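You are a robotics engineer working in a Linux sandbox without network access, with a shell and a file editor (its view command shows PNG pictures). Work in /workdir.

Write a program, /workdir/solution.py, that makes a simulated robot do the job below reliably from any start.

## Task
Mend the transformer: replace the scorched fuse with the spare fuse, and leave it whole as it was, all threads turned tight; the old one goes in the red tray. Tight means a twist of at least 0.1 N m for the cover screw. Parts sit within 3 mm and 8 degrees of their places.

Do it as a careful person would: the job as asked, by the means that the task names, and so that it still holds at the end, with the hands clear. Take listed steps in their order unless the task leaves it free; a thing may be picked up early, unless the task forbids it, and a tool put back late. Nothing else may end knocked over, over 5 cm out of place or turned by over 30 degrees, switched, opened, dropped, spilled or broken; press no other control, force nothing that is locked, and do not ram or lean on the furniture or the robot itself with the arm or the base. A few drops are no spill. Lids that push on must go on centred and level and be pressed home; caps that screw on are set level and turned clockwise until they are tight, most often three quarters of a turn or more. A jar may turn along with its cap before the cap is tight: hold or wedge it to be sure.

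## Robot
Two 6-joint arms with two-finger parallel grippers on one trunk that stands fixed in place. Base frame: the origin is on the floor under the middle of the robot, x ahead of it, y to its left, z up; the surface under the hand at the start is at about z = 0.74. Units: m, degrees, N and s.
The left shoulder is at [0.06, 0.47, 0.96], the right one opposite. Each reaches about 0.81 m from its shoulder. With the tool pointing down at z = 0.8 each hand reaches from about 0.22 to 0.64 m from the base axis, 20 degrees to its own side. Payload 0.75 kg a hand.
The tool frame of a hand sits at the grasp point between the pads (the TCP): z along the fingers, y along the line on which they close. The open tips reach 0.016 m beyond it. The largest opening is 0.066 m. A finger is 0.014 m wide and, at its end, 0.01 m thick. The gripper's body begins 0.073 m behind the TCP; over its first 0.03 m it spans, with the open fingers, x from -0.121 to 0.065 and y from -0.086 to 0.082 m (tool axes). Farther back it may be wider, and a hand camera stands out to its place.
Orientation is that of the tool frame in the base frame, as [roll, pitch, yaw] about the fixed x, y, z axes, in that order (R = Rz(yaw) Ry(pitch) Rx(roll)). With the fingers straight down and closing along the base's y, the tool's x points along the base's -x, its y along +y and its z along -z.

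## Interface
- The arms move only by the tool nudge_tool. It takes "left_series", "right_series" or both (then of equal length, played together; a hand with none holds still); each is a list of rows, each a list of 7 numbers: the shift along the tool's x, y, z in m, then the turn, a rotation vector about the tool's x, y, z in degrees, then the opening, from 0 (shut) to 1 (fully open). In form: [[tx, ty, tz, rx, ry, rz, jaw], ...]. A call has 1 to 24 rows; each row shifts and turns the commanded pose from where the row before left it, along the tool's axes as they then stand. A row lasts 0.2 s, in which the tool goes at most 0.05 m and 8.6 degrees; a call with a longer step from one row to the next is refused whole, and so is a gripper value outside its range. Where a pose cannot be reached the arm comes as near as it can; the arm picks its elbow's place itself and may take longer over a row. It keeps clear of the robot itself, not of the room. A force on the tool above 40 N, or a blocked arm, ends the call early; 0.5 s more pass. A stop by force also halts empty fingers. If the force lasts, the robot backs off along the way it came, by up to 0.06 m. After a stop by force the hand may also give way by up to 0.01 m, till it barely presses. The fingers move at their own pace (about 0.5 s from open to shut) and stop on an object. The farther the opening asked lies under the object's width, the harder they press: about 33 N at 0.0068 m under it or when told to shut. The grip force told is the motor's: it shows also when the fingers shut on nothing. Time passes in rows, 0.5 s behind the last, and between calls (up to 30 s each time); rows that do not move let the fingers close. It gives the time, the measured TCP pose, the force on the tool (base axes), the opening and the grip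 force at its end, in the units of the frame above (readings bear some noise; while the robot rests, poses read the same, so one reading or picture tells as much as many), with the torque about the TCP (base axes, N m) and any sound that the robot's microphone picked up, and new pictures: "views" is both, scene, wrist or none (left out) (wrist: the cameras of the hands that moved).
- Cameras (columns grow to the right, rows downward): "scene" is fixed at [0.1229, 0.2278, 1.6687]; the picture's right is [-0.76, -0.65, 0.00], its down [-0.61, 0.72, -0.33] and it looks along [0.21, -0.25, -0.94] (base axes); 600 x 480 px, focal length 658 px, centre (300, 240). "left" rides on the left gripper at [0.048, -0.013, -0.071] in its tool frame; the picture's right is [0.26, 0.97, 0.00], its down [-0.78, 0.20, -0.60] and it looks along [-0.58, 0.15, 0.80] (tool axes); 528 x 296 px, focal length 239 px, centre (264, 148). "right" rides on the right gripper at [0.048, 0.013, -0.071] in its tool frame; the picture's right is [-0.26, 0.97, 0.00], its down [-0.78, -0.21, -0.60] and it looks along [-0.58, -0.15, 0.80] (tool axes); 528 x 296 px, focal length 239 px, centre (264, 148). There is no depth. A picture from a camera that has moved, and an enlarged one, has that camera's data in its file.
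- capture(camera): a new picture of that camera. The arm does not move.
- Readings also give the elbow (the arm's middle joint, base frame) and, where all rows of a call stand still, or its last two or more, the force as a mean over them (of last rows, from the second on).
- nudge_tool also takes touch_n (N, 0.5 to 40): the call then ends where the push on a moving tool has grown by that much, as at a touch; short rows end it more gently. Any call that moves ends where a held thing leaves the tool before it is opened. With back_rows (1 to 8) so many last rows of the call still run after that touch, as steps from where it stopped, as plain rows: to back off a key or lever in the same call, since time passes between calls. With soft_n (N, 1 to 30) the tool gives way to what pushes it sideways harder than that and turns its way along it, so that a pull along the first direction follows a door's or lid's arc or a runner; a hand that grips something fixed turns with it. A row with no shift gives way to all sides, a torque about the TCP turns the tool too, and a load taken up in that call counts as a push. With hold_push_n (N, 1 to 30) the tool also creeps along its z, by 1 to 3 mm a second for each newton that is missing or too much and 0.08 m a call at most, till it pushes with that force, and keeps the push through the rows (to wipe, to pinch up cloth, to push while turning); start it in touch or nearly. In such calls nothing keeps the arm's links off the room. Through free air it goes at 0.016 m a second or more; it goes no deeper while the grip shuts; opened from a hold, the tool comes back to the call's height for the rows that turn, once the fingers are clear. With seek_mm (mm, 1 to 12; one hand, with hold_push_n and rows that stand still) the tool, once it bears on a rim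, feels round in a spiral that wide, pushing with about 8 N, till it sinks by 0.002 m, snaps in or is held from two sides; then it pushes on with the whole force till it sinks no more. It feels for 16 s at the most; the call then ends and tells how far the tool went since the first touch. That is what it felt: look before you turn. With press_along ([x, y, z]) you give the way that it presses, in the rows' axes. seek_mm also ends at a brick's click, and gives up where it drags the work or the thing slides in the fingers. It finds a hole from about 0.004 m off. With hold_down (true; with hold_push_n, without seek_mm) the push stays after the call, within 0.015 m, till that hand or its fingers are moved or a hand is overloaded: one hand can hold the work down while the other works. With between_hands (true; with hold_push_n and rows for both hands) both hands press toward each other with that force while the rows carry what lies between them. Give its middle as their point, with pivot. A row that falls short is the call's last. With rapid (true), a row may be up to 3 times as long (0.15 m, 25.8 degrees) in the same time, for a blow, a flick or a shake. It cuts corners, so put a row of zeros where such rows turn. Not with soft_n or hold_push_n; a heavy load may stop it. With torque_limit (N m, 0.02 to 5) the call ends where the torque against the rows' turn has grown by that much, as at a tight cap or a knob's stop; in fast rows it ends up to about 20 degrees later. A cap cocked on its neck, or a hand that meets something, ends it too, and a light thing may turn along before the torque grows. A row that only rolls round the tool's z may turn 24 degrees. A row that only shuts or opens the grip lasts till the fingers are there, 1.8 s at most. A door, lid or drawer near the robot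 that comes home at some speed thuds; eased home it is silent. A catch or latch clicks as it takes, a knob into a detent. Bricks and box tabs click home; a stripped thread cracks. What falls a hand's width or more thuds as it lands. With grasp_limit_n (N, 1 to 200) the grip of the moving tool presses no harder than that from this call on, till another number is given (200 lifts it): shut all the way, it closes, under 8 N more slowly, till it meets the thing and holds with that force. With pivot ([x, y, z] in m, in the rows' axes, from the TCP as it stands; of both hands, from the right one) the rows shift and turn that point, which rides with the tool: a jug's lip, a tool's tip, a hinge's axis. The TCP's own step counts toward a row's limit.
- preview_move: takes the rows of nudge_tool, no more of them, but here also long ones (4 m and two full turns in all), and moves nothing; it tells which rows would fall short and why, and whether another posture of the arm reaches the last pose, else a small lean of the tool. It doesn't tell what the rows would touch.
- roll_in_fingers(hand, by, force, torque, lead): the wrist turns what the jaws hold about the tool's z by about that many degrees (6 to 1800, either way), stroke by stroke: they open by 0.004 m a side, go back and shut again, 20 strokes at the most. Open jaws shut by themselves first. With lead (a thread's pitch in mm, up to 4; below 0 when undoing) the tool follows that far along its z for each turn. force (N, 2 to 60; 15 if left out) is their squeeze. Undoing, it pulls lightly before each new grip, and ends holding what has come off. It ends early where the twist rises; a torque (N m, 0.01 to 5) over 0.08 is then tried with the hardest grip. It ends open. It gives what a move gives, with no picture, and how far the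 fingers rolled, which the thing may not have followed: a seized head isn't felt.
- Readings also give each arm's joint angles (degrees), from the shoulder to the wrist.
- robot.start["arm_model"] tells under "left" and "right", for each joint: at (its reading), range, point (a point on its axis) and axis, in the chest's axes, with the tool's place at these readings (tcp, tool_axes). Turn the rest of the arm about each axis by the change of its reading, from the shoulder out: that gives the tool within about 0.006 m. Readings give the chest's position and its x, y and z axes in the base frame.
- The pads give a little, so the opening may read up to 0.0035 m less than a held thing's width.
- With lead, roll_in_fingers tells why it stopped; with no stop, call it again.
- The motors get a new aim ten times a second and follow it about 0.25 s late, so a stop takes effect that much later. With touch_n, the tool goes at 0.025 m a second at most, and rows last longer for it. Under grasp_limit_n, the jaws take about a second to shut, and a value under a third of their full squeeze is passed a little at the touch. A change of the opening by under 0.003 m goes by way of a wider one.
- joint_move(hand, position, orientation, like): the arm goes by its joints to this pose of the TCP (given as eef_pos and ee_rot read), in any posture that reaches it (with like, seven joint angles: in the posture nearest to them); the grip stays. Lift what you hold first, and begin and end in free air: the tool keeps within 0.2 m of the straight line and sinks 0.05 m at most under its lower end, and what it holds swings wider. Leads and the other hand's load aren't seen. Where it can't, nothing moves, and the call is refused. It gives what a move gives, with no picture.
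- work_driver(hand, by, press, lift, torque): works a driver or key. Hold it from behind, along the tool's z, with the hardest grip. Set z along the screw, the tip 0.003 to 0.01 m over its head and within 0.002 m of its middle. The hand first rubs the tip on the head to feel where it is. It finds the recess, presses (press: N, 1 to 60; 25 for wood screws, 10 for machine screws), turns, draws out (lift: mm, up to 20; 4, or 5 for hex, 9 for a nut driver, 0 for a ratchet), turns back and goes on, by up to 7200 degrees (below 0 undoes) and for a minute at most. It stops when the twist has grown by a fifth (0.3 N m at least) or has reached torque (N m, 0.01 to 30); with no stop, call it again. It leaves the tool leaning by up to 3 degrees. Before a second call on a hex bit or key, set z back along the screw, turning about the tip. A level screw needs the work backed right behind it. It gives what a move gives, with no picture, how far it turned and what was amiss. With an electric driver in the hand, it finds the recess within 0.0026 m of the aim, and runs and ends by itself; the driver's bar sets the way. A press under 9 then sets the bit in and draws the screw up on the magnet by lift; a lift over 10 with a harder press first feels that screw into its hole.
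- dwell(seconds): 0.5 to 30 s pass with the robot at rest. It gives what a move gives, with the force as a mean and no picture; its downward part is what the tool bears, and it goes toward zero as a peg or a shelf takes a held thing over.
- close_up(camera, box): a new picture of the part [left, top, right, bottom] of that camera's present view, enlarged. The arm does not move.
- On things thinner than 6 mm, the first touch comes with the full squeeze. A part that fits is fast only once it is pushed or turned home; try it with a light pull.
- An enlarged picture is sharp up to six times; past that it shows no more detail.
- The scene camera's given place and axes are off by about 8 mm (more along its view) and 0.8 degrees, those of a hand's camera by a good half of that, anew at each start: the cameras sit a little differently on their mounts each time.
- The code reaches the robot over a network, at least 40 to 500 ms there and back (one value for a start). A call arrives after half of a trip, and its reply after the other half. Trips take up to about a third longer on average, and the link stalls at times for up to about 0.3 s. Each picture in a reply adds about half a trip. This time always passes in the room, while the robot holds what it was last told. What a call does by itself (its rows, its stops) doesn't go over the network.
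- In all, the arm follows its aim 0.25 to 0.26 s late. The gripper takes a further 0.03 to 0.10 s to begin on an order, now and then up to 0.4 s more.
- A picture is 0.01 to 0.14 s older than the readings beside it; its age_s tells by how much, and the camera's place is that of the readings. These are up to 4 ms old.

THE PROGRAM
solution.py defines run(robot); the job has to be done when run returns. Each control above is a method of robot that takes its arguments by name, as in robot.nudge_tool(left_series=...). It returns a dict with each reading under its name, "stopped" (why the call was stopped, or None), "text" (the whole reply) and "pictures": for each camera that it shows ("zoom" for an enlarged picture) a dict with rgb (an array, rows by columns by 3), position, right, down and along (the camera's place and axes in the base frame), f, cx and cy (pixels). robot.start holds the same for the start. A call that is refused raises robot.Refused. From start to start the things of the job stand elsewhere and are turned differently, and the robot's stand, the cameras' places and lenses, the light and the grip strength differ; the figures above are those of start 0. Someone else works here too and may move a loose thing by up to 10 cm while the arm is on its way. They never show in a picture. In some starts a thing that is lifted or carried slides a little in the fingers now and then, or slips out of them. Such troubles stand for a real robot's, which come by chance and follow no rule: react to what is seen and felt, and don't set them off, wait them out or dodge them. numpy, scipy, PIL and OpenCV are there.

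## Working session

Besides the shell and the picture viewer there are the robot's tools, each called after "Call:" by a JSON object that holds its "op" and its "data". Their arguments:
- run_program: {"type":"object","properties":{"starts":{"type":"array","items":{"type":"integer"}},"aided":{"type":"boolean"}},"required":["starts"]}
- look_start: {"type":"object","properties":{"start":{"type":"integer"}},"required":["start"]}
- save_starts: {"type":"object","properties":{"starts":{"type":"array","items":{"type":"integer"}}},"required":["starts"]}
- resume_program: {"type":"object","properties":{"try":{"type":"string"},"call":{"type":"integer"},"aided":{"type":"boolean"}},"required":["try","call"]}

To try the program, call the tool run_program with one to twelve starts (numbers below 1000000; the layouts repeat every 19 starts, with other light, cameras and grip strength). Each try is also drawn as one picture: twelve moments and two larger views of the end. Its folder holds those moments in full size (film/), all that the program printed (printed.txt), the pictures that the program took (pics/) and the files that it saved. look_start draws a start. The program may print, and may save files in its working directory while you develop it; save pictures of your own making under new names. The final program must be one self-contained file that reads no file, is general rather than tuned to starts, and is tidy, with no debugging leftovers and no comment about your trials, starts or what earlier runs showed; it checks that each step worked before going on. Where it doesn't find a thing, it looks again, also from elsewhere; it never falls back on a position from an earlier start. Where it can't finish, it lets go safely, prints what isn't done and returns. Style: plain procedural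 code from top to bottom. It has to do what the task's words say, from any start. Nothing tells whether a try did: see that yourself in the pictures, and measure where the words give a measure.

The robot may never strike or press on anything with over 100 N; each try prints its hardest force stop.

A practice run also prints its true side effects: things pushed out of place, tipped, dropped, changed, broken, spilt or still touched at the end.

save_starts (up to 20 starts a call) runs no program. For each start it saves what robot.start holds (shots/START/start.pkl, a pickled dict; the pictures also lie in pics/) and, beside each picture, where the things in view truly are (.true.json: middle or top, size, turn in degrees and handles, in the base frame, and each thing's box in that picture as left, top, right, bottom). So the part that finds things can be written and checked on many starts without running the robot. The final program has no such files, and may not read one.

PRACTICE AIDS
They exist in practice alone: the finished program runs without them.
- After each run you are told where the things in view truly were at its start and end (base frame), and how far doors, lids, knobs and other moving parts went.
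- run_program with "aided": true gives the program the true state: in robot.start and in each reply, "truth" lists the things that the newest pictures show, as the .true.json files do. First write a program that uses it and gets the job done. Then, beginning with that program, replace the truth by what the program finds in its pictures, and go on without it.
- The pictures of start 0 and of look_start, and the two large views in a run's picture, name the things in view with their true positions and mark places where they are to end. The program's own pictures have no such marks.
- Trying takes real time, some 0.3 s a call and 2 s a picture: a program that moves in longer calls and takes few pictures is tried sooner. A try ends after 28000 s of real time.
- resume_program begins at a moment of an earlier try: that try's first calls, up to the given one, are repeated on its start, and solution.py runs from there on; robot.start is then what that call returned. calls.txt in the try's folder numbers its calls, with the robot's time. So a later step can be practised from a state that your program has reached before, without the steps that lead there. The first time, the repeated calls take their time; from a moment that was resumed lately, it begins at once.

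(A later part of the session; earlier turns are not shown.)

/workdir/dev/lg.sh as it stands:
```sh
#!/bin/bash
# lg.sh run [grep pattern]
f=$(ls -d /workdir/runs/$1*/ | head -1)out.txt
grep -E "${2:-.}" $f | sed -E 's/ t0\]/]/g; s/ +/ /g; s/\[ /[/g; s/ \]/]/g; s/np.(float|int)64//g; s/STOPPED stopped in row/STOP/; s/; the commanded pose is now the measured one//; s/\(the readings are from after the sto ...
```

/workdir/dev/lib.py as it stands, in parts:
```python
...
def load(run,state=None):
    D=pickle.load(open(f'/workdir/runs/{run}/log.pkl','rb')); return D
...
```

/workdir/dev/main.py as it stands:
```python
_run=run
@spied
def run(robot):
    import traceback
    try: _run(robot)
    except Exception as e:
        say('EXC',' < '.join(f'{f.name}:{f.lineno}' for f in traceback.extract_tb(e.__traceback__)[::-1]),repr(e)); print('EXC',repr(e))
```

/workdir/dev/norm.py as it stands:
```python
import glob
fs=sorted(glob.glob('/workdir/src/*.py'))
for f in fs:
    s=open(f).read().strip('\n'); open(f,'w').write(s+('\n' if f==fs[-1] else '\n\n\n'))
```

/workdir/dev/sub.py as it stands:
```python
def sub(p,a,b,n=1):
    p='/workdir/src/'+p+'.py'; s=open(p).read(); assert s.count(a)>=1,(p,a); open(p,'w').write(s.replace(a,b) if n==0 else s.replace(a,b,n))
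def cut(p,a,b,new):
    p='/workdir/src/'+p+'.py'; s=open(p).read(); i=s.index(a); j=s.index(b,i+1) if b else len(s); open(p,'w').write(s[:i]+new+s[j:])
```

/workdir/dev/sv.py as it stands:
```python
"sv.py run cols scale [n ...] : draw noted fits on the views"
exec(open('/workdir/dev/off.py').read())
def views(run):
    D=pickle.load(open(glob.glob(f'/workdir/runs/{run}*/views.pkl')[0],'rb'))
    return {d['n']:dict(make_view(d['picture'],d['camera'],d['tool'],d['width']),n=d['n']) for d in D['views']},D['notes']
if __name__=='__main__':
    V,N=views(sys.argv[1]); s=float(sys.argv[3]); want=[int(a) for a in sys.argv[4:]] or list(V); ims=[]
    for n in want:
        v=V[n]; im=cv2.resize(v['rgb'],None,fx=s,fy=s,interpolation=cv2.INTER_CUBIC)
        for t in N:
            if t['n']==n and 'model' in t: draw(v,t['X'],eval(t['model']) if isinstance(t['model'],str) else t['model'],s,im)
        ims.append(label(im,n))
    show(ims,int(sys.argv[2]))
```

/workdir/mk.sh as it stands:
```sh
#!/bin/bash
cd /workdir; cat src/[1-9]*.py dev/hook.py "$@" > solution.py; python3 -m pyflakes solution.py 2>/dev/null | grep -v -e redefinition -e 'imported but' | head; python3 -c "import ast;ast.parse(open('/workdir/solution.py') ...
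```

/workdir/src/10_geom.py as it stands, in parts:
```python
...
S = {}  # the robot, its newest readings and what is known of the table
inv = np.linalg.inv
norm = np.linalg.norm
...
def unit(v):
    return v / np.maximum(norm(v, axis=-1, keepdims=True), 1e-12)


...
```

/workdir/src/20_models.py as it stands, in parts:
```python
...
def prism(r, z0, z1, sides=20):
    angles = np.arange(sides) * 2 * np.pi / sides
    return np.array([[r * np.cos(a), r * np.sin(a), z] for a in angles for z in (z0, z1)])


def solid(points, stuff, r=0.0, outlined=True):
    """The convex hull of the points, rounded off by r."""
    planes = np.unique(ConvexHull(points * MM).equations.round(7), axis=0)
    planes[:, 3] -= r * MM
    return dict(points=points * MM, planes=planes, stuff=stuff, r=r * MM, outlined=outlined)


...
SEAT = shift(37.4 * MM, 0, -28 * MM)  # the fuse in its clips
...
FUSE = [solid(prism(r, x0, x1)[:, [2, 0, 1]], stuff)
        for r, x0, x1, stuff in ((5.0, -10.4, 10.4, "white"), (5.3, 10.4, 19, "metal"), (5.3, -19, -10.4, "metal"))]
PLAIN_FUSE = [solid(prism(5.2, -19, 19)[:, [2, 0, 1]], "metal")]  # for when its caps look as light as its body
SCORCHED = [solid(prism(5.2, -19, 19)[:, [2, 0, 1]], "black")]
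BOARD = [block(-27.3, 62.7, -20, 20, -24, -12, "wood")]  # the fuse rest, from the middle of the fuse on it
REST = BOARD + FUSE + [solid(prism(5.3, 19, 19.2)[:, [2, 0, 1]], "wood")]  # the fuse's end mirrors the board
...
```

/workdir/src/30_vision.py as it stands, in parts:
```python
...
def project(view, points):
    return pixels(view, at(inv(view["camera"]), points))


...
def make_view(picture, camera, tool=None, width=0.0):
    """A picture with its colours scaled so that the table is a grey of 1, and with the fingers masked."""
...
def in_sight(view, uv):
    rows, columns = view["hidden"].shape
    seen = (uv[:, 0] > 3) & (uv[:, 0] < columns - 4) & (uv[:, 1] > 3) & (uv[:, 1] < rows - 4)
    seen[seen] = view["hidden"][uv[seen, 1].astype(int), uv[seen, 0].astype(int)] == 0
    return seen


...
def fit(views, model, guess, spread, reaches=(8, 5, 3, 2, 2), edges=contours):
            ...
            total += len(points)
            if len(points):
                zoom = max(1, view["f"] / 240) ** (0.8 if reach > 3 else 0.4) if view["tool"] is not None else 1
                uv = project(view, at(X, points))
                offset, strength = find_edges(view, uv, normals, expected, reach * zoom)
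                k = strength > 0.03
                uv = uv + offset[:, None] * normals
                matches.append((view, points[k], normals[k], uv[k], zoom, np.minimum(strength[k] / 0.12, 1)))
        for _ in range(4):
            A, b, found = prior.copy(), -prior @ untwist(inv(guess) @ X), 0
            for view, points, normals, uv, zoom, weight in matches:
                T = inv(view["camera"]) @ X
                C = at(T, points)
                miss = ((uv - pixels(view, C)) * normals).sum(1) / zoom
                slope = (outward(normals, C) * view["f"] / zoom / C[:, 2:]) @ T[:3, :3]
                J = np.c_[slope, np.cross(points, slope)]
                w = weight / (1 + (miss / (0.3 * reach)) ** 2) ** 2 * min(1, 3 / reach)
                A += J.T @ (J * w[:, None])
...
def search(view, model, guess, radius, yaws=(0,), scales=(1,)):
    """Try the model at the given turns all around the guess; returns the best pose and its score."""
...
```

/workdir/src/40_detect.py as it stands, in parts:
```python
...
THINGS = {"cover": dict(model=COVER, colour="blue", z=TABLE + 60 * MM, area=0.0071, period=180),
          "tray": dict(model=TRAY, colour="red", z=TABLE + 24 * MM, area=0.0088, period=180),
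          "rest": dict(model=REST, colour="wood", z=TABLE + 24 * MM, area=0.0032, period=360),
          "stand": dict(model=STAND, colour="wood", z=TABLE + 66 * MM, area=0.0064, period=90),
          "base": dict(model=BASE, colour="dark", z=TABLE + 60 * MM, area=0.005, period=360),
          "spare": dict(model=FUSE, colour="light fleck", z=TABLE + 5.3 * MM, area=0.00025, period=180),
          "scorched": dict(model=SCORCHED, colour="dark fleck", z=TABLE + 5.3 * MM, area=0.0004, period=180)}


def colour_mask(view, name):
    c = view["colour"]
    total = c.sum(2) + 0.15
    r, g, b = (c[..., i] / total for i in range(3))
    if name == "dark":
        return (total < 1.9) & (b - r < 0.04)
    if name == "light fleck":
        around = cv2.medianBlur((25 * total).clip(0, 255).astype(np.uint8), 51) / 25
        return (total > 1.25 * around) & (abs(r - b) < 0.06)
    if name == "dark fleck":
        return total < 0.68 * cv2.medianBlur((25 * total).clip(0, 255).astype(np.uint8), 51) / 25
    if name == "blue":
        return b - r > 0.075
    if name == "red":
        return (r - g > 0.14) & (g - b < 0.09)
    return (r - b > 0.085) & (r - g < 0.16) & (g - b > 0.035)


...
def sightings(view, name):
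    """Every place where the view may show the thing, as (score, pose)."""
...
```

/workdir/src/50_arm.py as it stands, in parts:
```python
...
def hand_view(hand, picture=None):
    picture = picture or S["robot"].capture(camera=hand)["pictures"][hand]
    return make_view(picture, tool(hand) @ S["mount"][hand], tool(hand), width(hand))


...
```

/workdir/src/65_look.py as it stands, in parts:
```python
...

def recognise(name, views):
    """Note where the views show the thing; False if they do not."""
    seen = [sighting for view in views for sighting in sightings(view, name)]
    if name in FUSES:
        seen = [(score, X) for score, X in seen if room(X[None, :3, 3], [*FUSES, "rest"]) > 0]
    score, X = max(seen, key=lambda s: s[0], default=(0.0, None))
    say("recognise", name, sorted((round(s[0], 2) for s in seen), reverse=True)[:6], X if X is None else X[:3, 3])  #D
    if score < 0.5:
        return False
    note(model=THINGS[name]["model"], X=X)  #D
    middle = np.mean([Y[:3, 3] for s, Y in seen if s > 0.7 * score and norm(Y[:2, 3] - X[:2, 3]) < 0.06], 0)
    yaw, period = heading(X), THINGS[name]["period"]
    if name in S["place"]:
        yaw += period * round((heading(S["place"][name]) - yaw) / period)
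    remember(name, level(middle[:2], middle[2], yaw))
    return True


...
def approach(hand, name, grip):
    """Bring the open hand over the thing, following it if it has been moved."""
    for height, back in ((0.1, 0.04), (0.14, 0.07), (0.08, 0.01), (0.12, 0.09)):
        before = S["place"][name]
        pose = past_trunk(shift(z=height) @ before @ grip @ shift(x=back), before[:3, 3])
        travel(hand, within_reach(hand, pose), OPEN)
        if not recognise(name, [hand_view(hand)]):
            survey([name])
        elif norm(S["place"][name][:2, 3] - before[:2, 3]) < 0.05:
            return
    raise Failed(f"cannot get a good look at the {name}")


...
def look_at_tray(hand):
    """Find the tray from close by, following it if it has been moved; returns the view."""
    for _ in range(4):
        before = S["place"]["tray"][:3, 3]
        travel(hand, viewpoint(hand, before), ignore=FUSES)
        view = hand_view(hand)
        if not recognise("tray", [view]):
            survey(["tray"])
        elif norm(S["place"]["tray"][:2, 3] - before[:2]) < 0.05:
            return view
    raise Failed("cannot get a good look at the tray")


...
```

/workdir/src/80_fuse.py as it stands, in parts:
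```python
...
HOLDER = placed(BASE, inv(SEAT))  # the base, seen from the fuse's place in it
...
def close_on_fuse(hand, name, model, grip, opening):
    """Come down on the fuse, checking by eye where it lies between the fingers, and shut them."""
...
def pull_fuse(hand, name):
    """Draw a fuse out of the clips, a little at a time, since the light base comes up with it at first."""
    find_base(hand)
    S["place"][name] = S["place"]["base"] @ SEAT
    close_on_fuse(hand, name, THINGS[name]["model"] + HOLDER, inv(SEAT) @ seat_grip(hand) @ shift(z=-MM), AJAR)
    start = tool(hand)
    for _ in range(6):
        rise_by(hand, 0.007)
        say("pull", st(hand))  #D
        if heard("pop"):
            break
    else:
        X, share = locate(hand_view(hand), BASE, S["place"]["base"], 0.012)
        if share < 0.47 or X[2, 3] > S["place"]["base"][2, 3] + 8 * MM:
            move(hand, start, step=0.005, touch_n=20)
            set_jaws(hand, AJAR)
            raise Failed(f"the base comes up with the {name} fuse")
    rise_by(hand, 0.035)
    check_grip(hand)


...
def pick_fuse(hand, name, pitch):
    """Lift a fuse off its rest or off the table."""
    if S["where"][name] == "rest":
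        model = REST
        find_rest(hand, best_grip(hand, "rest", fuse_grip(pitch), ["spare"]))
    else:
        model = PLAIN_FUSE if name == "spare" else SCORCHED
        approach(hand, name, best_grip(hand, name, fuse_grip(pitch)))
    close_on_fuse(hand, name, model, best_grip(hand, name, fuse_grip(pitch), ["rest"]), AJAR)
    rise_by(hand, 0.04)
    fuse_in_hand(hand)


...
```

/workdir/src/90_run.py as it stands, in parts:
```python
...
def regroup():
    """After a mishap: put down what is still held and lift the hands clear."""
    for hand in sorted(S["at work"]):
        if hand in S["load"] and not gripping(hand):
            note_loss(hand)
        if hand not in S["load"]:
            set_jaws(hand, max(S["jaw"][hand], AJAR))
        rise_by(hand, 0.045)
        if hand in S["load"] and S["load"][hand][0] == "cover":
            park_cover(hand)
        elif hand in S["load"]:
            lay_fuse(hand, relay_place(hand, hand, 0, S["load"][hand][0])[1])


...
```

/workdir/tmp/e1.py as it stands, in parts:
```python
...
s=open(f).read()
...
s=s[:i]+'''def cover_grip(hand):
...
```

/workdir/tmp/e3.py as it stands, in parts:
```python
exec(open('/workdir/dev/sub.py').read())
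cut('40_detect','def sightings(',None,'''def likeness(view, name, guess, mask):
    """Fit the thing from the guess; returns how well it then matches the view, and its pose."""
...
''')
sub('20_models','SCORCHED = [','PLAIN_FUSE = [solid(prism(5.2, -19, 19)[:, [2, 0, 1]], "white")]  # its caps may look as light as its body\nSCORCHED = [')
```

View /workdir/tmp/v.png

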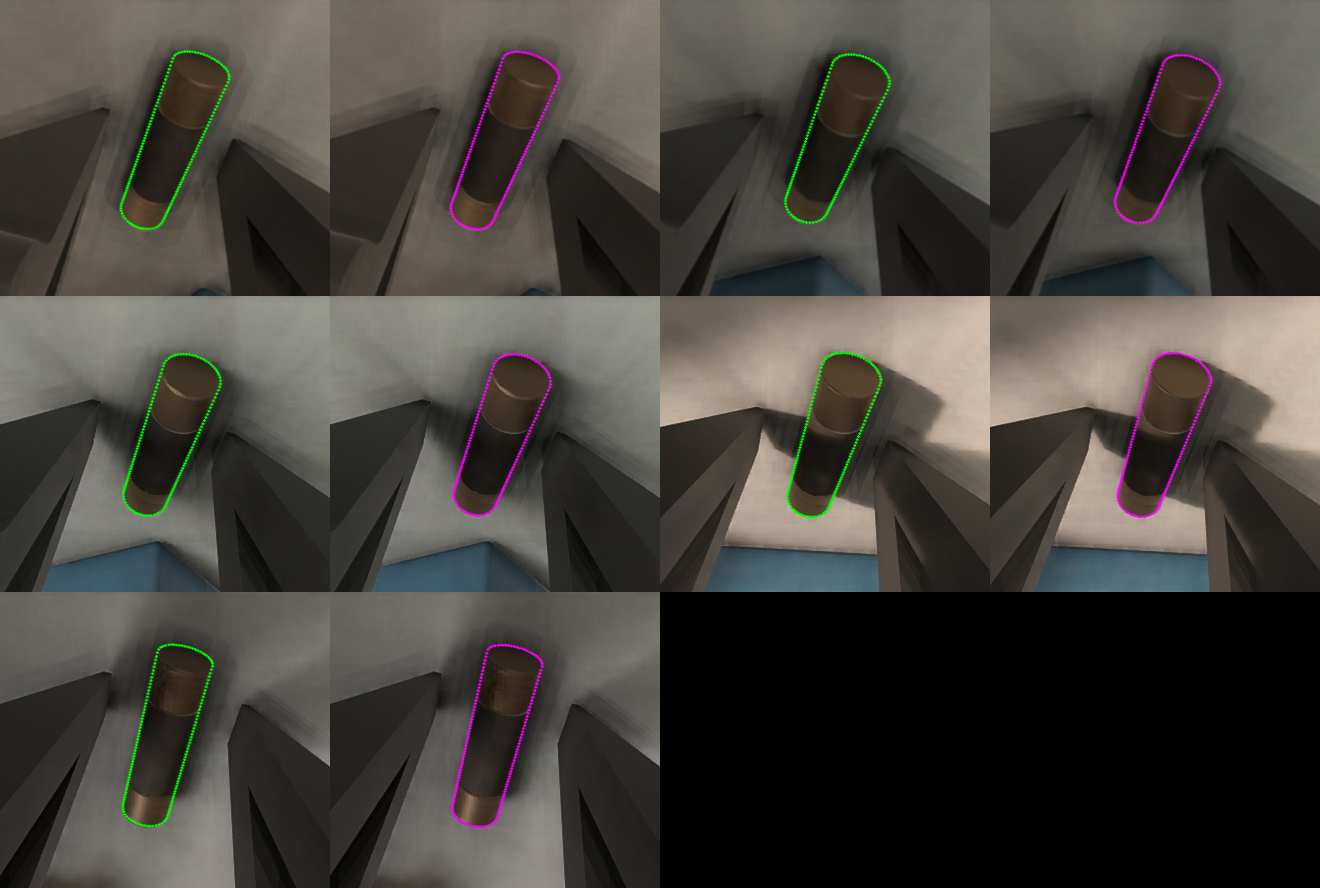

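```bash
cd /workdir && python3 - <<'E'
import sys; sys.path.insert(0,'dev')
from sub import *
sub('20_models','''SCORCHED = [solid(prism(5.2, -19, 19)[:, [2, 0, 1]], "black")]
''','''DARK_FUSE = [solid(prism(5.2, -19, 19)[:, [2, 0, 1]], "black")]  # the scorched one, against its brass clips
BROWN_FUSE = [solid(prism(5.2, -19, 19)[:, [2, 0, 1]], "brass")]  # the same, against the table and its shadow
''')
sub('40_detect','dict(model=SCORCHED, colour="dark fleck"','dict(model=BROWN_FUSE, colour="brown fleck"')
sub('40_detect','''    if name == "light fleck":
        around = cv2.medianBlur((25 * total).clip(0, 255).astype(np.uint8), 51) / 25
        return (total > 1.25 * around) & (abs(r - b) < 0.06)
    if name == "dark fleck":
        return total < 0.68 * cv2.medianBlur((25 * total).clip(0, 255).astype(np.uint8), 51) / 25
''','''    if name == "light fleck":
        return (total > 1.25 * around(total, 25)) & (abs(r - b) < 0.06)
    if name == "brown fleck":
        return (total < 1.2 * around(total, 25)) & (r - b + 0.32 > around(r - b + 0.32, 400) + 0.03)
''')
sub('40_detect','''def colour_mask(view, name):''','''def around(image, steps):
    """The median of each pixel's surroundings, to so many steps a unit."""
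    return cv2.medianBlur((steps * image).clip(0, 255).astype(np.uint8), 51) / steps


def colour_mask(view, name):''')
sub('80_fuse','''    close_on_fuse(hand, name, THINGS[name]["model"] + HOLDER, inv(SEAT)''','''    model = (FUSE if name == "spare" else DARK_FUSE) + HOLDER
    close_on_fuse(hand, name, model, inv(SEAT)''')
sub('80_fuse','PLAIN_FUSE if name == "spare" else SCORCHED','PLAIN_FUSE if name == "spare" else BROWN_FUSE')
sub('65_look','''def recognise(name, views):
    """Note where the views show the thing; False if they do not."""
    seen = [sighting for view in views for sighting in sightings(view, name)]
''','''def recognise(name, views, trust=0.0):
    """Note where the views show the thing; False if they do not. trust: how much less of a match
    will do at the place where it was just seen from elsewhere."""
    seen = [sighting for view in views for sighting in sightings(view, name)]
    if trust:
        seen = [(score + trust * (norm(X[:2, 3] - S["place"][name][:2, 3]) < 0.03), X) for score, X in seen]
''')
sub('65_look','''    for height, back in ((0.1, 0.04), (0.14, 0.07), (0.08, 0.01), (0.12, 0.09)):''','''    for height, back, trust in ((0.1, 0.04, 0.0), (0.14, 0.07, 0.15), (0.08, 0.01, 0.25), (0.12, 0.09, 0.3)):''')
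sub('65_look','if not recognise(name, [hand_view(hand)]):','if not recognise(name, [hand_view(hand)], trust):')
sub('65_look','''    for _ in range(4):
        before = S["place"]["tray"][:3, 3]''','''    for trust in (0.15, 0.25, 0.3, 0.3):
        before = S["place"]["tray"][:3, 3]''')
sub('65_look','if not recognise("tray", [view]):','if not recognise("tray", [view], trust):')
sub('65_look','will do at the place where it was just seen from elsewhere.','will do at the place where it was last seen.')
sub('90_run','for hand in sorted(S["at work"]):','for hand in sorted(S["at work"] | set(S["load"])):')
E
grep -n "SCORCHED\|dark fleck" src/*.py; cat > dev/i7.py <<'E'
import sys,re; sys.argv=sys.argv[:1]
exec(open('/workdir/dev/sv.py').read().split("if __name__")[0])
data=pickle.load(open('/workdir/tmp/scorched.pkl','rb')); R=[];W=[]
for d in data:
    if (d['run']=='076_start214' and d['n']>236) or (d['run']=='059_start143' and d['n']>462): continue
    v=make_view(d['picture'],d['camera'],d['tool'],d['width']); dist=norm(d['camera'][:3,3]-d['p'])
    if not in_sight(v,project(v,d['p'][None]))[0] or dist<.15: continue
    ss=sightings(v,'scorched'); s=max([s[0] for s in ss if norm(s[1][:2,3]-d['p'][:2])<.035]+[0]); f=max([s[0] for s in ss if norm(s[1][:2,3]-d['p'][:2])>=.035]+[0])
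    (R if dist<.3 else W).append(f'{s:.2f}/{f:.2f}')
print(*R); print(*W)
E
python3 dev/i7.py
```

```text
0.89/0.36 0.81/0.12 0.87/0.29 0.84/0.27 0.86/0.39 0.86/0.07 0.87/0.17 0.83/0.01 0.82/0.00 0.69/0.18 0.83/0.13 0.80/0.00 0.82/0.18 0.76/0.25 0.89/0.21 0.86/0.29 0.69/0.26 0.85/0.27
0.67/0.37 0.35/0.48 0.60/0.30 0.61/0.37 0.53/0.45 0.76/0.29 0.49/0.44 0.84/0.27 0.84/0.28 0.87/0.23 0.00/0.17 0.00/0.02 0.83/0.24 0.80/0.31 0.87/0.24 0.69/0.35
```

```bash
cd /workdir && python3 - <<'E'
import glob,re,collections
import numpy as np
R=collections.defaultdict(list); L=collections.defaultdict(list)
for f in sorted(glob.glob('runs/05[6-9]*/out.txt')+glob.glob('runs/0[67]*/out.txt')):
    step=''; seen=set()
    for l in open(f):
        if ' MARK ' in l: step=l.split()[-1]
        m=re.search(r'recognise (\w+) \[(?:np.float64\()?([\d.]+)?',l)
        if m and (step,m[1]) not in seen: seen.add((step,m[1])); R[step,m[1]].append((float(m[2] or 0),f[5:-8].replace('_start','/')))
        m=re.search(r' locate ([\d.]+)',l)
        if m: L[step].append((float(m[1]),f[5:-8].replace('_start','/')))
for k,v in R.items():
    if len(v)>5: v.sort(); print(k,len(v),'median',v[len(v)//2][0],' '.join(f'{a}@{b}' for a,b in v[:6]))
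E
for s in 211 212 213 215 216 217 218 219 220 221; do dev/lg.sh 076_start$s 'TROUBLE|STOP.*force|hung|TIPPED' 120; done; dev/lg.sh 076_start213 'seated' 200
```

```text
('find_things', 'cover') 92 median 0.96 0.75@063/149 0.77@059/139 0.77@069/149 0.82@075/206 0.83@060/22 0.86@056/117
('find_things', 'tray') 92 median 0.9 0.61@068/28 0.63@059/142 0.68@056/114 0.68@063/114 0.73@075/205 0.75@063/152
('find_things', 'rest') 92 median 0.88 0.59@059/138 0.62@076/214 0.63@063/151 0.69@076/211 0.75@056/117 0.75@063/148
('find_things', 'stand') 92 median 0.83 0.66@059/142 0.69@063/147 0.7@056/113 0.7@066/36 0.7@067/36 0.7@068/36
('open_transformer', 'cover') 92 median 0.91 0.53@069/164 0.71@059/124 0.71@059/139 0.71@076/219 0.72@059/138 0.76@069/145
('bin_old_fuse', 'tray') 57 median 0.66 0.13@059/146 0.23@069/146 0.23@076/221 0.29@063/143 0.42@076/210 0.52@056/123
('fit_spare', 'rest') 55 median 0.79 0.0@056/115 0.0@063/153 0.48@076/215 0.51@072/20417 0.54@057/30 0.54@076/220
('fit_spare', 'spare') 43 median 0.88 0.64@059/142 0.67@057/27 0.68@056/117 0.69@056/112 0.69@057/22 0.7@076/212
('close_transformer', 'cover') 55 median 0.9 0.0@059/144 0.46@072/20417 0.62@056/121 0.76@076/219 0.77@059/124 0.79@063/143
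('tighten_screw', 'cover') 51 median 0.91 0.46@076/213 0.47@059/138 0.49@059/139 0.67@056/113 0.71@069/164 0.72@069/145
('bin_old_fuse', 'scorched') 6 median 0.52 0.21@076/210 0.22@063/154 0.27@076/214 0.52@059/138 0.88@059/143 0.89@056/119
('_topple', 'cover') 20 median 0.9 0.67@068/30 0.85@066/154 0.87@067/154 0.88@067/30 0.89@066/30 0.9@061/22
('_rec', 'cover') 20 median 0.75 0.17@061/22 0.23@068/31 0.41@062/33 0.46@062/30 0.51@062/25 0.54@062/36
('_scr', 'cover') 14 median 0.91 0.72@075/200 0.75@075/208 0.81@075/20417 0.86@074/20417 0.87@075/207 0.9@075/203
('lose', 'cover') 10 median 0.93 0.49@075/20417 0.65@075/208 0.72@075/200 0.9@075/207 0.92@075/205 0.93@075/203
286 t494 STOP 2 (right hand): the force on the tool passed its limit at 40 N 
420 t714 STOP 3 (right hand): the force on the tool passed its limit at 40 N 
257 t432 seated .584 [-.5 -. -.1 -. 3.3 -1.3] [spare [.314, -.1, .772] y-121 t1] [base [.325, -.08, .768] y-121]
```

```bash
cd /workdir && python3 dev/norm.py; ./mk.sh dev/main.py
```

```text
(no output)
```

Call:
{"op": "run_program", "data": {"starts": [210,214,222,223,224,225,226,227,228,229,230,233], "aided": true}}

```text
start 210: the program ran to its end; ended at 842 s after 444 calls; force stops 1, the hardest at 41 N; side effects: none; picture: runs/077_start210/film.png
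truly, at the start (base frame, m): transformer base middle [0.313, -0.034, 0.768], turned -12.0 degrees; blue transformer cover middle [0.299, -0.031, 0.772], turned -12.0 degrees; spare fuse middle [0.318, 0.114, 0.764], turned -97.0 degrees; cover screw middle [0.299, -0.031, 0.796], turned -12.0 degrees; red tray top [0.44, 0.13, 0.744], turned -90.0 degrees; wooden fuse rest middle [0.317, 0.096, 0.751], turned -97.0 degrees; orange screwdriver middle [0.471, -0.287, 0.85], turned -90.0 degrees; red tray middle [0.44, 0.13, 0.752], turned -90.0 degrees; wooden tool stand middle [0.471, -0.282, 0.773], turned -84.0 degrees
truly, at the end (base frame, m): transformer base middle [0.315, -0.023, 0.768], turned -24.0 degrees; blue transformer cover middle [0.302, -0.018, 0.772], turned -24.0 degrees; spare fuse middle [0.337, -0.033, 0.772], turned -24.0 degrees; cover screw middle [0.302, -0.018, 0.796], turned 64.0 degrees; scorched fuse middle [0.45, 0.121, 0.749], turned 62.0 degrees; red tray top [0.44, 0.13, 0.744], turned -90.0 degrees; orange screwdriver middle [0.471, -0.287, 0.85], turned -90.0 degrees; wooden tool stand middle [0.471, -0.282, 0.773], turned -84.0 degrees; wooden fuse rest middle [0.317, 0.097, 0.751], turned -97.0 degrees; red tray middle [0.44, 0.13, 0.752], turned -90.0 degrees

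start 214: the program ran to its end; ended at 757 s after 474 calls; force stops 1, the hardest at 40 N; side effects: none; picture: runs/077_start214/film.png
truly, at the start (base frame, m): transformer base middle [0.529, -0.142, 0.768], turned -79.0 degrees; blue transformer cover middle [0.526, -0.128, 0.772], turned -79.0 degrees; spare fuse middle [0.369, 0.029, 0.764], turned -69.0 degrees; cover screw middle [0.526, -0.128, 0.796], turned -79.0 degrees; red tray top [0.54, 0.08, 0.744], turned -90.0 degrees; orange screwdriver middle [0.43, -0.324, 0.85], turned -134.0 degrees; wooden tool stand middle [0.433, -0.32, 0.773], turned -128.0 degrees; wooden fuse rest middle [0.376, 0.012, 0.751], turned -69.0 degrees; red tray middle [0.54, 0.08, 0.752], turned -90.0 degrees
truly, at the end (base frame, m): transformer base middle [0.541, -0.145, 0.768], turned -70.0 degrees; blue transformer cover middle [0.536, -0.133, 0.772], turned -70.0 degrees; cover screw middle [0.536, -0.132, 0.796], turned -170.0 degrees; scorched fuse middle [0.531, 0.064, 0.749], turned -41.0 degrees; red tray top [0.54, 0.08, 0.744], turned -90.0 degrees; orange screwdriver middle [0.43, -0.324, 0.85], turned -134.0 degrees; wooden tool stand middle [0.433, -0.32, 0.773], turned -128.0 degrees

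start 222: the program ran to its end; ended at 773 s after 489 calls; force stops 1, the hardest at 40 N; side effects: none; picture: runs/077_start222/film.png
truly, at the start (base frame, m): transformer base middle [0.283, -0.315, 0.768], turned -72.0 degrees; blue transformer cover middle [0.279, -0.302, 0.772], turned -72.0 degrees; spare fuse middle [0.224, -0.074, 0.764], turned -97.0 degrees; red tray top [0.44, -0.02, 0.744], turned -90.0 degrees; orange screwdriver middle [0.445, -0.488, 0.85], turned -122.0 degrees; wooden fuse rest middle [0.223, -0.092, 0.751], turned -97.0 degrees; red tray middle [0.44, -0.02, 0.752], turned -90.0 degrees; wooden tool stand middle [0.448, -0.483, 0.773], turned -116.0 degrees; transformer leaflet middle [0.649, -0.125, 0.873], turned -77.0 degrees
truly, at the end (base frame, m): transformer base middle [0.28, -0.322, 0.768], turned -76.0 degrees; blue transformer cover middle [0.276, -0.31, 0.772], turned -76.0 degrees; spare fuse middle [0.285, -0.345, 0.772], turned -76.0 degrees; cover screw middle [0.276, -0.309, 0.796], turned -18.0 degrees; scorched fuse middle [0.444, -0.014, 0.749], turned -128.0 degrees; red tray top [0.44, -0.02, 0.744], turned -90.0 degrees; orange screwdriver middle [0.445, -0.488, 0.85], turned -122.0 degrees; wooden tool stand middle [0.448, -0.483, 0.773], turned -116.0 degrees; brown mailer right inner wall middle [0.345, 0.581, 0.741], turned to 0.0 degrees (shut 90.0, open 0.0); cream cord switch middle [0.47, 0.5, 0.748], turned -20.0 degrees; wooden fuse rest middle [0.255, -0.091, 0.751], turned -102.0 degrees; brown mailer right wall top middle [0.345, 0.62, 0.741], turned to 0.0 degrees (shut 90.0, open 0.0); brown mailer right front ear middle [0.248, 0.672, 0.741], turned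 to -0.0 degrees (shut 90.0, open 0.0); brown mailer right outer wall middle [0.345, 0.66, 0.741], turned to -0.0 degrees (shut 90.0, open 0.0)
truly, parts that move: brown mailer right inner wall turns from 90 (shut) to 0 (open) degrees: 0 at the start, 0 to 0 on the way, 0 at the end; brown mailer right wall top turns from 90 (shut) to 0 (open) degrees: 0 at the start, 0 to 0 on the way, 0 at the end; brown mailer right outer wall turns from 90 (shut) to 0 (open) degrees: -0 at the start, -0 to -0 on the way, -0 at the end; brown mailer right front ear turns from 90 (shut) to 0 (open) degrees: -0 at the start, -0 to -0 on the way, -0 at the end

start 223: the program ran to its end; ended at 747 s after 428 calls; force stops 0; side effects: none; picture: runs/077_start223/film.png
truly, at the start (base frame, m): transformer base middle [0.408, -0.093, 0.768], turned -114.0 degrees; blue transformer cover middle [0.414, -0.08, 0.772], turned -114.0 degrees; spare fuse middle [0.403, 0.129, 0.764], turned -84.0 degrees; cover screw middle [0.414, -0.08, 0.796], turned -114.0 degrees; orange screwdriver middle [0.43, -0.301, 0.85], turned -122.0 degrees; wooden fuse rest middle [0.406, 0.111, 0.751], turned -84.0 degrees; wooden tool stand middle [0.433, -0.296, 0.773], turned -116.0 degrees; red tray middle [0.274, 0.178, 0.752], turned -1.0 degrees; transformer leaflet middle [0.674, -0.037, 0.873], turned -109.0 degrees
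truly, at the end (base frame, m): transformer base middle [0.408, -0.094, 0.768], turned -115.0 degrees; blue transformer cover middle [0.414, -0.082, 0.772], turned -115.0 degrees; spare fuse middle [0.399, -0.114, 0.772], turned -115.0 degrees; cover screw middle [0.414, -0.081, 0.796], turned -43.0 degrees; scorched fuse middle [0.3, 0.165, 0.749], turned -175.0 degrees; red tray top [0.274, 0.178, 0.744], turned -1.0 degrees; orange screwdriver middle [0.43, -0.301, 0.85], turned -122.0 degrees; wooden tool stand middle [0.433, -0.296, 0.773], turned -116.0 degrees; red tray middle [0.274, 0.178, 0.752], turned -1.0 degrees; wooden fuse rest middle [0.406, 0.111, 0.751], turned -84.0 degrees; cream cord switch middle [0.47, 0.6, 0.748], turned -20.0 degrees

start 224: the program ran to its end; ended at 915 s after 489 calls; force stops 0; side effects: none; picture: runs/077_start224/film.png
truly, at the start (base frame, m): transformer base middle [0.338, -0.156, 0.768], turned -155.0 degrees; blue transformer cover middle [0.351, -0.15, 0.772], turned -155.0 degrees; spare fuse middle [0.23, 0.092, 0.764], turned -98.0 degrees; cover screw middle [0.351, -0.15, 0.796], turned -155.0 degrees; red tray top [0.37, -0.002, 0.744], turned 7.0 degrees; orange screwdriver middle [0.39, -0.296, 0.85], turned -127.0 degrees; wooden tool stand middle [0.393, -0.292, 0.773], turned -121.0 degrees; red tray middle [0.37, -0.002, 0.752], turned 7.0 degrees; wooden fuse rest middle [0.228, 0.074, 0.751], turned -98.0 degrees; transformer leaflet middle [0.585, -0.172, 0.873], turned -83.0 degrees
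truly, at the end (base frame, m): transformer base middle [0.331, -0.149, 0.768], turned -156.0 degrees; blue transformer cover middle [0.344, -0.143, 0.772], turned -156.0 degrees; spare fuse middle [0.311, -0.158, 0.772], turned -156.0 degrees; cover screw middle [0.344, -0.143, 0.796], turned -77.0 degrees; scorched fuse middle [0.373, 0.0, 0.749], turned -120.0 degrees; red tray top [0.37, -0.002, 0.744], turned 7.0 degrees; orange screwdriver middle [0.39, -0.296, 0.85], turned -127.0 degrees; wooden tool stand middle [0.393, -0.292, 0.773], turned -121.0 degrees; wooden fuse rest middle [0.243, 0.074, 0.751], turned -98.0 degrees; transformer leaflet middle [0.585, -0.172, 0.873], turned -83.0 degrees
truly, parts that move: brown mailer right inner wall turns from 90 (shut) to 0 (open) degrees: 0 at the start, 0 to 0 on the way, 0 at the end

start 225: the program ran to its end; ended at 701 s after 438 calls; force stops 1, the hardest at 40 N; side effects: none; picture: runs/077_start225/film.png
truly, at the start (base frame, m): transformer base middle [0.228, -0.049, 0.768], turned -83.0 degrees; blue transformer cover middle [0.226, -0.036, 0.772], turned -83.0 degrees; spare fuse middle [0.382, 0.23, 0.764], turned -110.0 degrees; cover screw middle [0.226, -0.036, 0.796], turned -83.0 degrees; red tray top [0.371, 0.047, 0.744], turned -148.0 degrees; orange screwdriver middle [0.299, -0.253, 0.85], turned -77.0 degrees; wooden tool stand middle [0.298, -0.248, 0.773], turned -71.0 degrees; wooden fuse rest middle [0.376, 0.213, 0.751], turned -110.0 degrees; red tray middle [0.371, 0.047, 0.752], turned -148.0 degrees; transformer leaflet middle [0.602, 0.091, 0.873], turned -96.0 degrees
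truly, at the end (base frame, m): transformer base middle [0.235, -0.053, 0.768], turned -82.0 degrees; blue transformer cover middle [0.233, -0.04, 0.772], turned -82.0 degrees; cover screw middle [0.233, -0.04, 0.796], turned 2.0 degrees; scorched fuse middle [0.374, 0.043, 0.749], turned -55.0 degrees; red tray top [0.371, 0.047, 0.744], turned -148.0 degrees; orange screwdriver middle [0.299, -0.253, 0.85], turned -77.0 degrees; wooden tool stand middle [0.298, -0.248, 0.773], turned -71.0 degrees; wooden fuse rest middle [0.374, 0.214, 0.751], turned -109.0 degrees

start 226: the program ran to its end; ended at 865 s after 482 calls; force stops 0; side effects: none; picture: runs/077_start226/film.png
truly, at the start (base frame, m): transformer base middle [0.27, -0.075, 0.768], turned -117.0 degrees; blue transformer cover middle [0.276, -0.062, 0.772], turned -117.0 degrees; spare fuse middle [0.239, 0.098, 0.764], turned -83.0 degrees; cover screw middle [0.276, -0.062, 0.796], turned -117.0 degrees; red tray top [0.338, 0.14, 0.744], turned -108.0 degrees; orange screwdriver middle [0.281, -0.327, 0.85], turned -64.0 degrees; wooden tool stand middle [0.278, -0.323, 0.773], turned -58.0 degrees; wooden fuse rest middle [0.242, 0.081, 0.751], turned -83.0 degrees; red tray middle [0.338, 0.14, 0.752], turned -108.0 degrees; transformer leaflet middle [0.619, -0.046, 0.873], turned -75.0 degrees
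truly, at the end (base frame, m): transformer base middle [0.268, -0.075, 0.768], turned -119.0 degrees; blue transformer cover middle [0.275, -0.063, 0.772], turned -119.0 degrees; spare fuse middle [0.257, -0.094, 0.772], turned -119.0 degrees; cover screw middle [0.275, -0.063, 0.796], turned -36.0 degrees; scorched fuse middle [0.345, 0.147, 0.749], turned -147.0 degrees; red tray top [0.338, 0.14, 0.744], turned -108.0 degrees; orange screwdriver middle [0.281, -0.327, 0.85], turned -64.0 degrees; wooden tool stand middle [0.278, -0.323, 0.773], turned -58.0 degrees; red tray middle [0.338, 0.14, 0.752], turned -108.0 degrees; wooden fuse rest middle [0.254, 0.078, 0.751], turned -85.0 degrees; cream cord switch middle [0.42, 0.6, 0.748], turned -20.0 degrees
fit_spare: the fingers missed the spare fuse

start 227: the program ran to its end; ended at 783 s after 526 calls; force stops 0; side effects: none; picture: runs/077_start227/film.png
truly, at the start (base frame, m): transformer base middle [0.35, -0.175, 0.768], turned -81.0 degrees; blue transformer cover middle [0.348, -0.161, 0.772], turned -81.0 degrees; spare fuse middle [0.202, 0.078, 0.764], turned -53.0 degrees; cover screw middle [0.348, -0.161, 0.796], turned -81.0 degrees; red tray top [0.345, 0.021, 0.744], turned 82.0 degrees; orange screwdriver middle [0.339, -0.375, 0.85], turned -74.0 degrees; red tray middle [0.345, 0.021, 0.752], turned 82.0 degrees; wooden tool stand middle [0.337, -0.37, 0.773], turned -68.0 degrees; wooden fuse rest middle [0.214, 0.064, 0.751], turned -53.0 degrees; transformer leaflet middle [0.597, -0.15, 0.873], turned -98.0 degrees
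truly, at the end (base frame, m): transformer base middle [0.355, -0.171, 0.768], turned -78.0 degrees; blue transformer cover middle [0.271, -0.2, 0.767], turned 103.0 degrees; spare fuse middle [0.36, -0.193, 0.772], turned -78.0 degrees; cover screw middle [0.324, -0.198, 0.748], turned 158.0 degrees; scorched fuse middle [0.342, 0.03, 0.749], turned -124.0 degrees; red tray top [0.345, 0.021, 0.744], turned 82.0 degrees; orange screwdriver middle [0.335, -0.425, 0.85], turned -62.0 degrees; wooden tool stand middle [0.336, -0.418, 0.773], turned -64.0 degrees; wooden fuse rest middle [0.251, 0.06, 0.751], turned -50.0 degrees
truly, parts that move: brown mailer right inner wall turns from 90 (shut) to 0 (open) degrees: 0 at the start, 0 to 0 on the way, 0 at the end; brown mailer right wall top turns from 90 (shut) to 0 (open) degrees: 0 at the start, 0 to 0 on the way, 0 at the end
close_transformer: the right arm was stopped on its way: stopped in row 11 (right hand): the held thing left the tool; the commanded pose is now the measured one
close_transformer: the cover screw is out of reach
close_transformer: the cover screw is out of reach
close_transformer: the cover screw is out of reach
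close_transformer: the cover screw is out of reach
close_transformer: the cover screw is out of reach
Not done: put the cover back; tighten the cover screw; leave the transformer facing as it did

start 228: the program ran to its end; ended at 846 s after 415 calls; force stops 0; side effects: none; picture: runs/077_start228/film.png
truly, at the start (base frame, m): transformer base middle [0.259, -0.012, 0.768], turned -103.0 degrees; blue transformer cover middle [0.262, 0.002, 0.772], turned -103.0 degrees; spare fuse middle [0.212, 0.216, 0.764], turned -86.0 degrees; cover screw middle [0.262, 0.002, 0.796], turned -103.0 degrees; red tray top [0.369, -0.012, 0.744], turned 95.0 degrees; orange screwdriver middle [0.416, -0.214, 0.85], turned -70.0 degrees; wooden fuse rest middle [0.214, 0.198, 0.751], turned -86.0 degrees; transformer leaflet middle [0.616, 0.048, 0.873], turned -91.0 degrees; wooden tool stand middle [0.414, -0.21, 0.773], turned -65.0 degrees; red tray middle [0.369, -0.012, 0.752], turned 95.0 degrees
truly, at the end (base frame, m): transformer base middle [0.257, -0.008, 0.768], turned -106.0 degrees; blue transformer cover middle [0.26, 0.005, 0.772], turned -106.0 degrees; cover screw middle [0.261, 0.006, 0.796], turned -158.0 degrees; scorched fuse middle [0.375, -0.017, 0.749], turned -29.0 degrees; red tray top [0.369, -0.012, 0.744], turned 95.0 degrees; orange screwdriver middle [0.416, -0.214, 0.85], turned -70.0 degrees; wooden fuse rest middle [0.246, 0.196, 0.751], turned -84.0 degrees; wooden tool stand middle [0.414, -0.21, 0.773], turned -65.0 degrees

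start 229: the program ran to its end; ended at 777 s after 468 calls; force stops 0; side effects: none; picture: runs/077_start229/film.png
truly, at the start (base frame, m): transformer base middle [0.313, -0.034, 0.768], turned -12.0 degrees; blue transformer cover middle [0.299, -0.031, 0.772], turned -12.0 degrees; spare fuse middle [0.318, 0.114, 0.764], turned -97.0 degrees; cover screw middle [0.299, -0.031, 0.796], turned -12.0 degrees; red tray top [0.44, 0.13, 0.744], turned -90.0 degrees; orange screwdriver middle [0.471, -0.287, 0.85], turned -90.0 degrees; wooden tool stand middle [0.471, -0.282, 0.773], turned -84.0 degrees; red tray middle [0.44, 0.13, 0.752], turned -90.0 degrees; wooden fuse rest middle [0.317, 0.096, 0.751], turned -97.0 degrees; transformer leaflet middle [0.701, -0.035, 0.873], turned -82.0 degrees
truly, at the end (base frame, m): transformer base middle [0.312, -0.032, 0.768], turned -15.0 degrees; blue transformer cover middle [0.299, -0.028, 0.772], turned -15.0 degrees; spare fuse middle [0.334, -0.037, 0.772], turned -15.0 degrees; cover screw middle [0.299, -0.028, 0.796], turned 64.0 degrees; scorched fuse middle [0.449, 0.121, 0.749], turned 61.0 degrees; red tray top [0.44, 0.13, 0.744], turned -90.0 degrees; orange screwdriver middle [0.469, -0.284, 0.85], turned -76.0 degrees; wooden tool stand middle [0.471, -0.282, 0.773], turned -84.0 degrees; wooden fuse rest middle [0.318, 0.097, 0.751], turned -97.0 degrees; red tray middle [0.44, 0.13, 0.752], turned -90.0 degrees
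fit_spare: the fingers missed the spare fuse
fit_spare: the spare is not where it was

start 230: the program ran to its end; ended at 979 s after 630 calls; force stops 1, the hardest at 40 N; side effects: none; picture: runs/077_start230/film.png
truly, at the start (base frame, m): transformer base middle [0.3, -0.183, 0.768], turned -86.0 degrees; blue transformer cover middle [0.299, -0.169, 0.772], turned -86.0 degrees; spare fuse middle [0.225, 0.092, 0.764], turned -90.0 degrees; cover screw middle [0.299, -0.169, 0.796], turned -86.0 degrees; red tray top [0.357, -0.023, 0.744], turned -18.0 degrees; orange screwdriver middle [0.432, -0.26, 0.85], turned -77.0 degrees; red tray middle [0.357, -0.023, 0.752], turned -18.0 degrees; wooden fuse rest middle [0.225, 0.074, 0.751], turned -90.0 degrees; wooden tool stand middle [0.431, -0.255, 0.773], turned -71.0 degrees; transformer leaflet middle [0.662, -0.046, 0.873], turned -88.0 degrees
truly, at the end (base frame, m): transformer base middle [0.305, -0.17, 0.768], turned -88.0 degrees; blue transformer cover middle [0.305, -0.157, 0.772], turned -88.0 degrees; spare fuse middle [0.306, -0.193, 0.772], turned -88.0 degrees; cover screw middle [0.305, -0.156, 0.796], turned 67.0 degrees; scorched fuse middle [0.354, -0.021, 0.749], turned -126.0 degrees; red tray top [0.357, -0.023, 0.744], turned -18.0 degrees; orange screwdriver middle [0.432, -0.26, 0.85], turned -77.0 degrees; wooden tool stand middle [0.431, -0.255, 0.773], turned -71.0 degrees; wooden fuse rest middle [0.246, 0.075, 0.751], turned -90.0 degrees
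fit_spare: the fingers missed the spare fuse

start 233: the program ran to its end; ended at 735 s after 465 calls; force stops 0; side effects: none; picture: runs/077_start233/film.png
truly, at the start (base frame, m): transformer base middle [0.529, -0.142, 0.768], turned -79.0 degrees; blue transformer cover middle [0.526, -0.128, 0.772], turned -79.0 degrees; spare fuse middle [0.369, 0.029, 0.764], turned -69.0 degrees; cover screw middle [0.526, -0.128, 0.796], turned -79.0 degrees; red tray top [0.54, 0.08, 0.744], turned -90.0 degrees; orange screwdriver middle [0.43, -0.324, 0.85], turned -134.0 degrees; wooden fuse rest middle [0.376, 0.012, 0.751], turned -69.0 degrees; red tray middle [0.54, 0.08, 0.752], turned -90.0 degrees; wooden tool stand middle [0.433, -0.32, 0.773], turned -128.0 degrees
truly, at the end (base frame, m): transformer base middle [0.526, -0.146, 0.768], turned -85.0 degrees; blue transformer cover middle [0.524, -0.133, 0.772], turned -85.0 degrees; cover screw middle [0.525, -0.132, 0.796], turned -16.0 degrees; scorched fuse middle [0.538, 0.071, 0.749], turned 142.0 degrees; red tray top [0.54, 0.08, 0.744], turned -90.0 degrees; orange screwdriver middle [0.43, -0.324, 0.85], turned -134.0 degrees; wooden tool stand middle [0.433, -0.32, 0.773], turned -128.0 degrees
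```

```bash
cd /workdir && dev/lg.sh 077_start227 'MARK close|TROUBLE|STOP|skim|parking|upright|relay screw|released|rolling|leaning|rolled|spot .[3-9]' 215 | awk '/MARK close/{f=1} f' | head -30; python3 - <<'E'
import cv2,glob,numpy as np
fs=sorted(glob.glob('/workdir/runs/077_start227/film/*.png'))[4:12]
ims=[cv2.putText(cv2.resize(cv2.imread(f),(330,264)),f.split('/')[-1],(3,14),0,.45,(0,255,255)) for f in fs]
cv2.imwrite('/workdir/tmp/v.png',np.vstack([np.hstack(ims[i:i+4]) for i in range(0,len(ims),4)]))
E
```

```text
256 t417 MARK close_transformer
280 t443 skim [.35 -.15 .81] [0 0 0 55 55 55 55 55 55 55]
281 t447 STOP 11 (right hand): the held thing left the tool
281 t447 TROUBLE close_transformer the right arm was stopped on its way: stopped in row 11 (right hand): the held thing left the tool [cover [.284, -.227, .767] y-66 t90] [base [.355, -.171, .768] y-78] [screw [.323
290 t456 upright .0 .0 [cover [.284, -.227, .767] y-66 t90] [screw [.323, -.208, .748] y159 t180]
304 t470 rolling place -.015 [.26 -.18 .8] 180.0 54.404
304 t470 skim [.26 -.19 .81] [0 0 0 0 0 0 0 0 0 60 60 60 60 60 60 60 60 60 60 60 60 60 60 60 60 60 60 60 60 60 60 60 60]
318 t505 leaning [-5.76 -.85 -1.6 .33 .41 1.26] [24.1, 21.1, .0, 149.0, 103.3, 46.7, -78.0] 0 [cover [.256, -.213, .778] y174 t140]
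322 t511 rolled [2.43 -62.58 -4.08 -.48 1.14 -.77] [cover [.254, -.237, .767] y176 t180]
328 t520 upright .0 .04 [cover [.254, -.237, .767] y176 t180] [screw [.323, -.201, .748] y158 t180]
342 t533 rolling place -.012 [.26 -.18 .8] 180.0 55.085
342 t533 skim [.26 -.18 .81] [0 55 60 60 60]
354 t559 leaning [-2.59 .89 -.3 .05 -.34 1.48] [25.3, 20.1, .0, 147.7, 100.2, 44.4, -73.5] 0 [cover [.255, -.212, .779] y177 t132]
358 t564 rolled [-.91 -64.11 -5.2 -.82 .91 .65] [cover [.254, -.245, .767] y177 t90]
364 t572 upright .0 .089 [cover [.254, -.245, .767] y177 t90] [screw [.324, -.201, .748] y158 t180]
379 t587 rolling place -.012 [.26 -.18 .8] 180.0 54.84
379 t587 skim [.26 -.18 .81] [0 0 55 60 60 60 60]
390 t609 leaning [-4.43 1.92 -.82 .11 .29 1.16] [24.5, 20.9, .0, 147.6, 100.0, 46.0, -73.7] 0 [cover [.257, -.211, .778] y175 t42]
394 t615 rolled [1.2 -62.44 -4.44 -.51 .35 -.13] [cover [.255, -.233, .767] y178]
400 t623 upright .23 .0 [cover [.255, -.233, .767] y178] [screw [.324, -.198, .748] y158 t180]
415 t637 parking -.005 1069
415 t637 skim [.27 -.2 .81] [0 0 0 0 55 55 55 55 55 55 0 0 0 0 0 0 0 0 0 0 0 0 0]
429 t659 released [cover [.271, -.2, .767] y103] [base [.355, -.171, .768] y-78] [screw [.324, -.198, .748] y158 t180]
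445 t680 relay screw 180 210 -.014
447 t684 TROUBLE close_transformer the cover screw is out of reach [cover [.271, -.2, .767] y103] [base [.355, -.171, .768] y-78] [screw [.324, -.198, .748] y158 t180] [spare [.36, -.193, .772] y-78 t11] [scorched [
464 t704 relay screw 180 210 -.014
466 t708 TROUBLE close_transformer the cover screw is out of reach [cover [.271, -.2, .767] y103] [base [.355, -.171, .768] y-78] [screw [.324, -.198, .748] y158 t180] [spare [.36, -.193, .772] y-78 t11] [scorched [
483 t727 relay screw 180 210 -.013
485 t731 TROUBLE close_transformer the cover screw is out of reach [cover [.271, -.2, .767] y103] [base [.355, -.171, .768] y-78] [screw [.324, -.198, .748] y158 t180] [spare [.36, -.193, .772] y-78 t11] [scorched [
502 t751 relay screw 180 210 -.013
```

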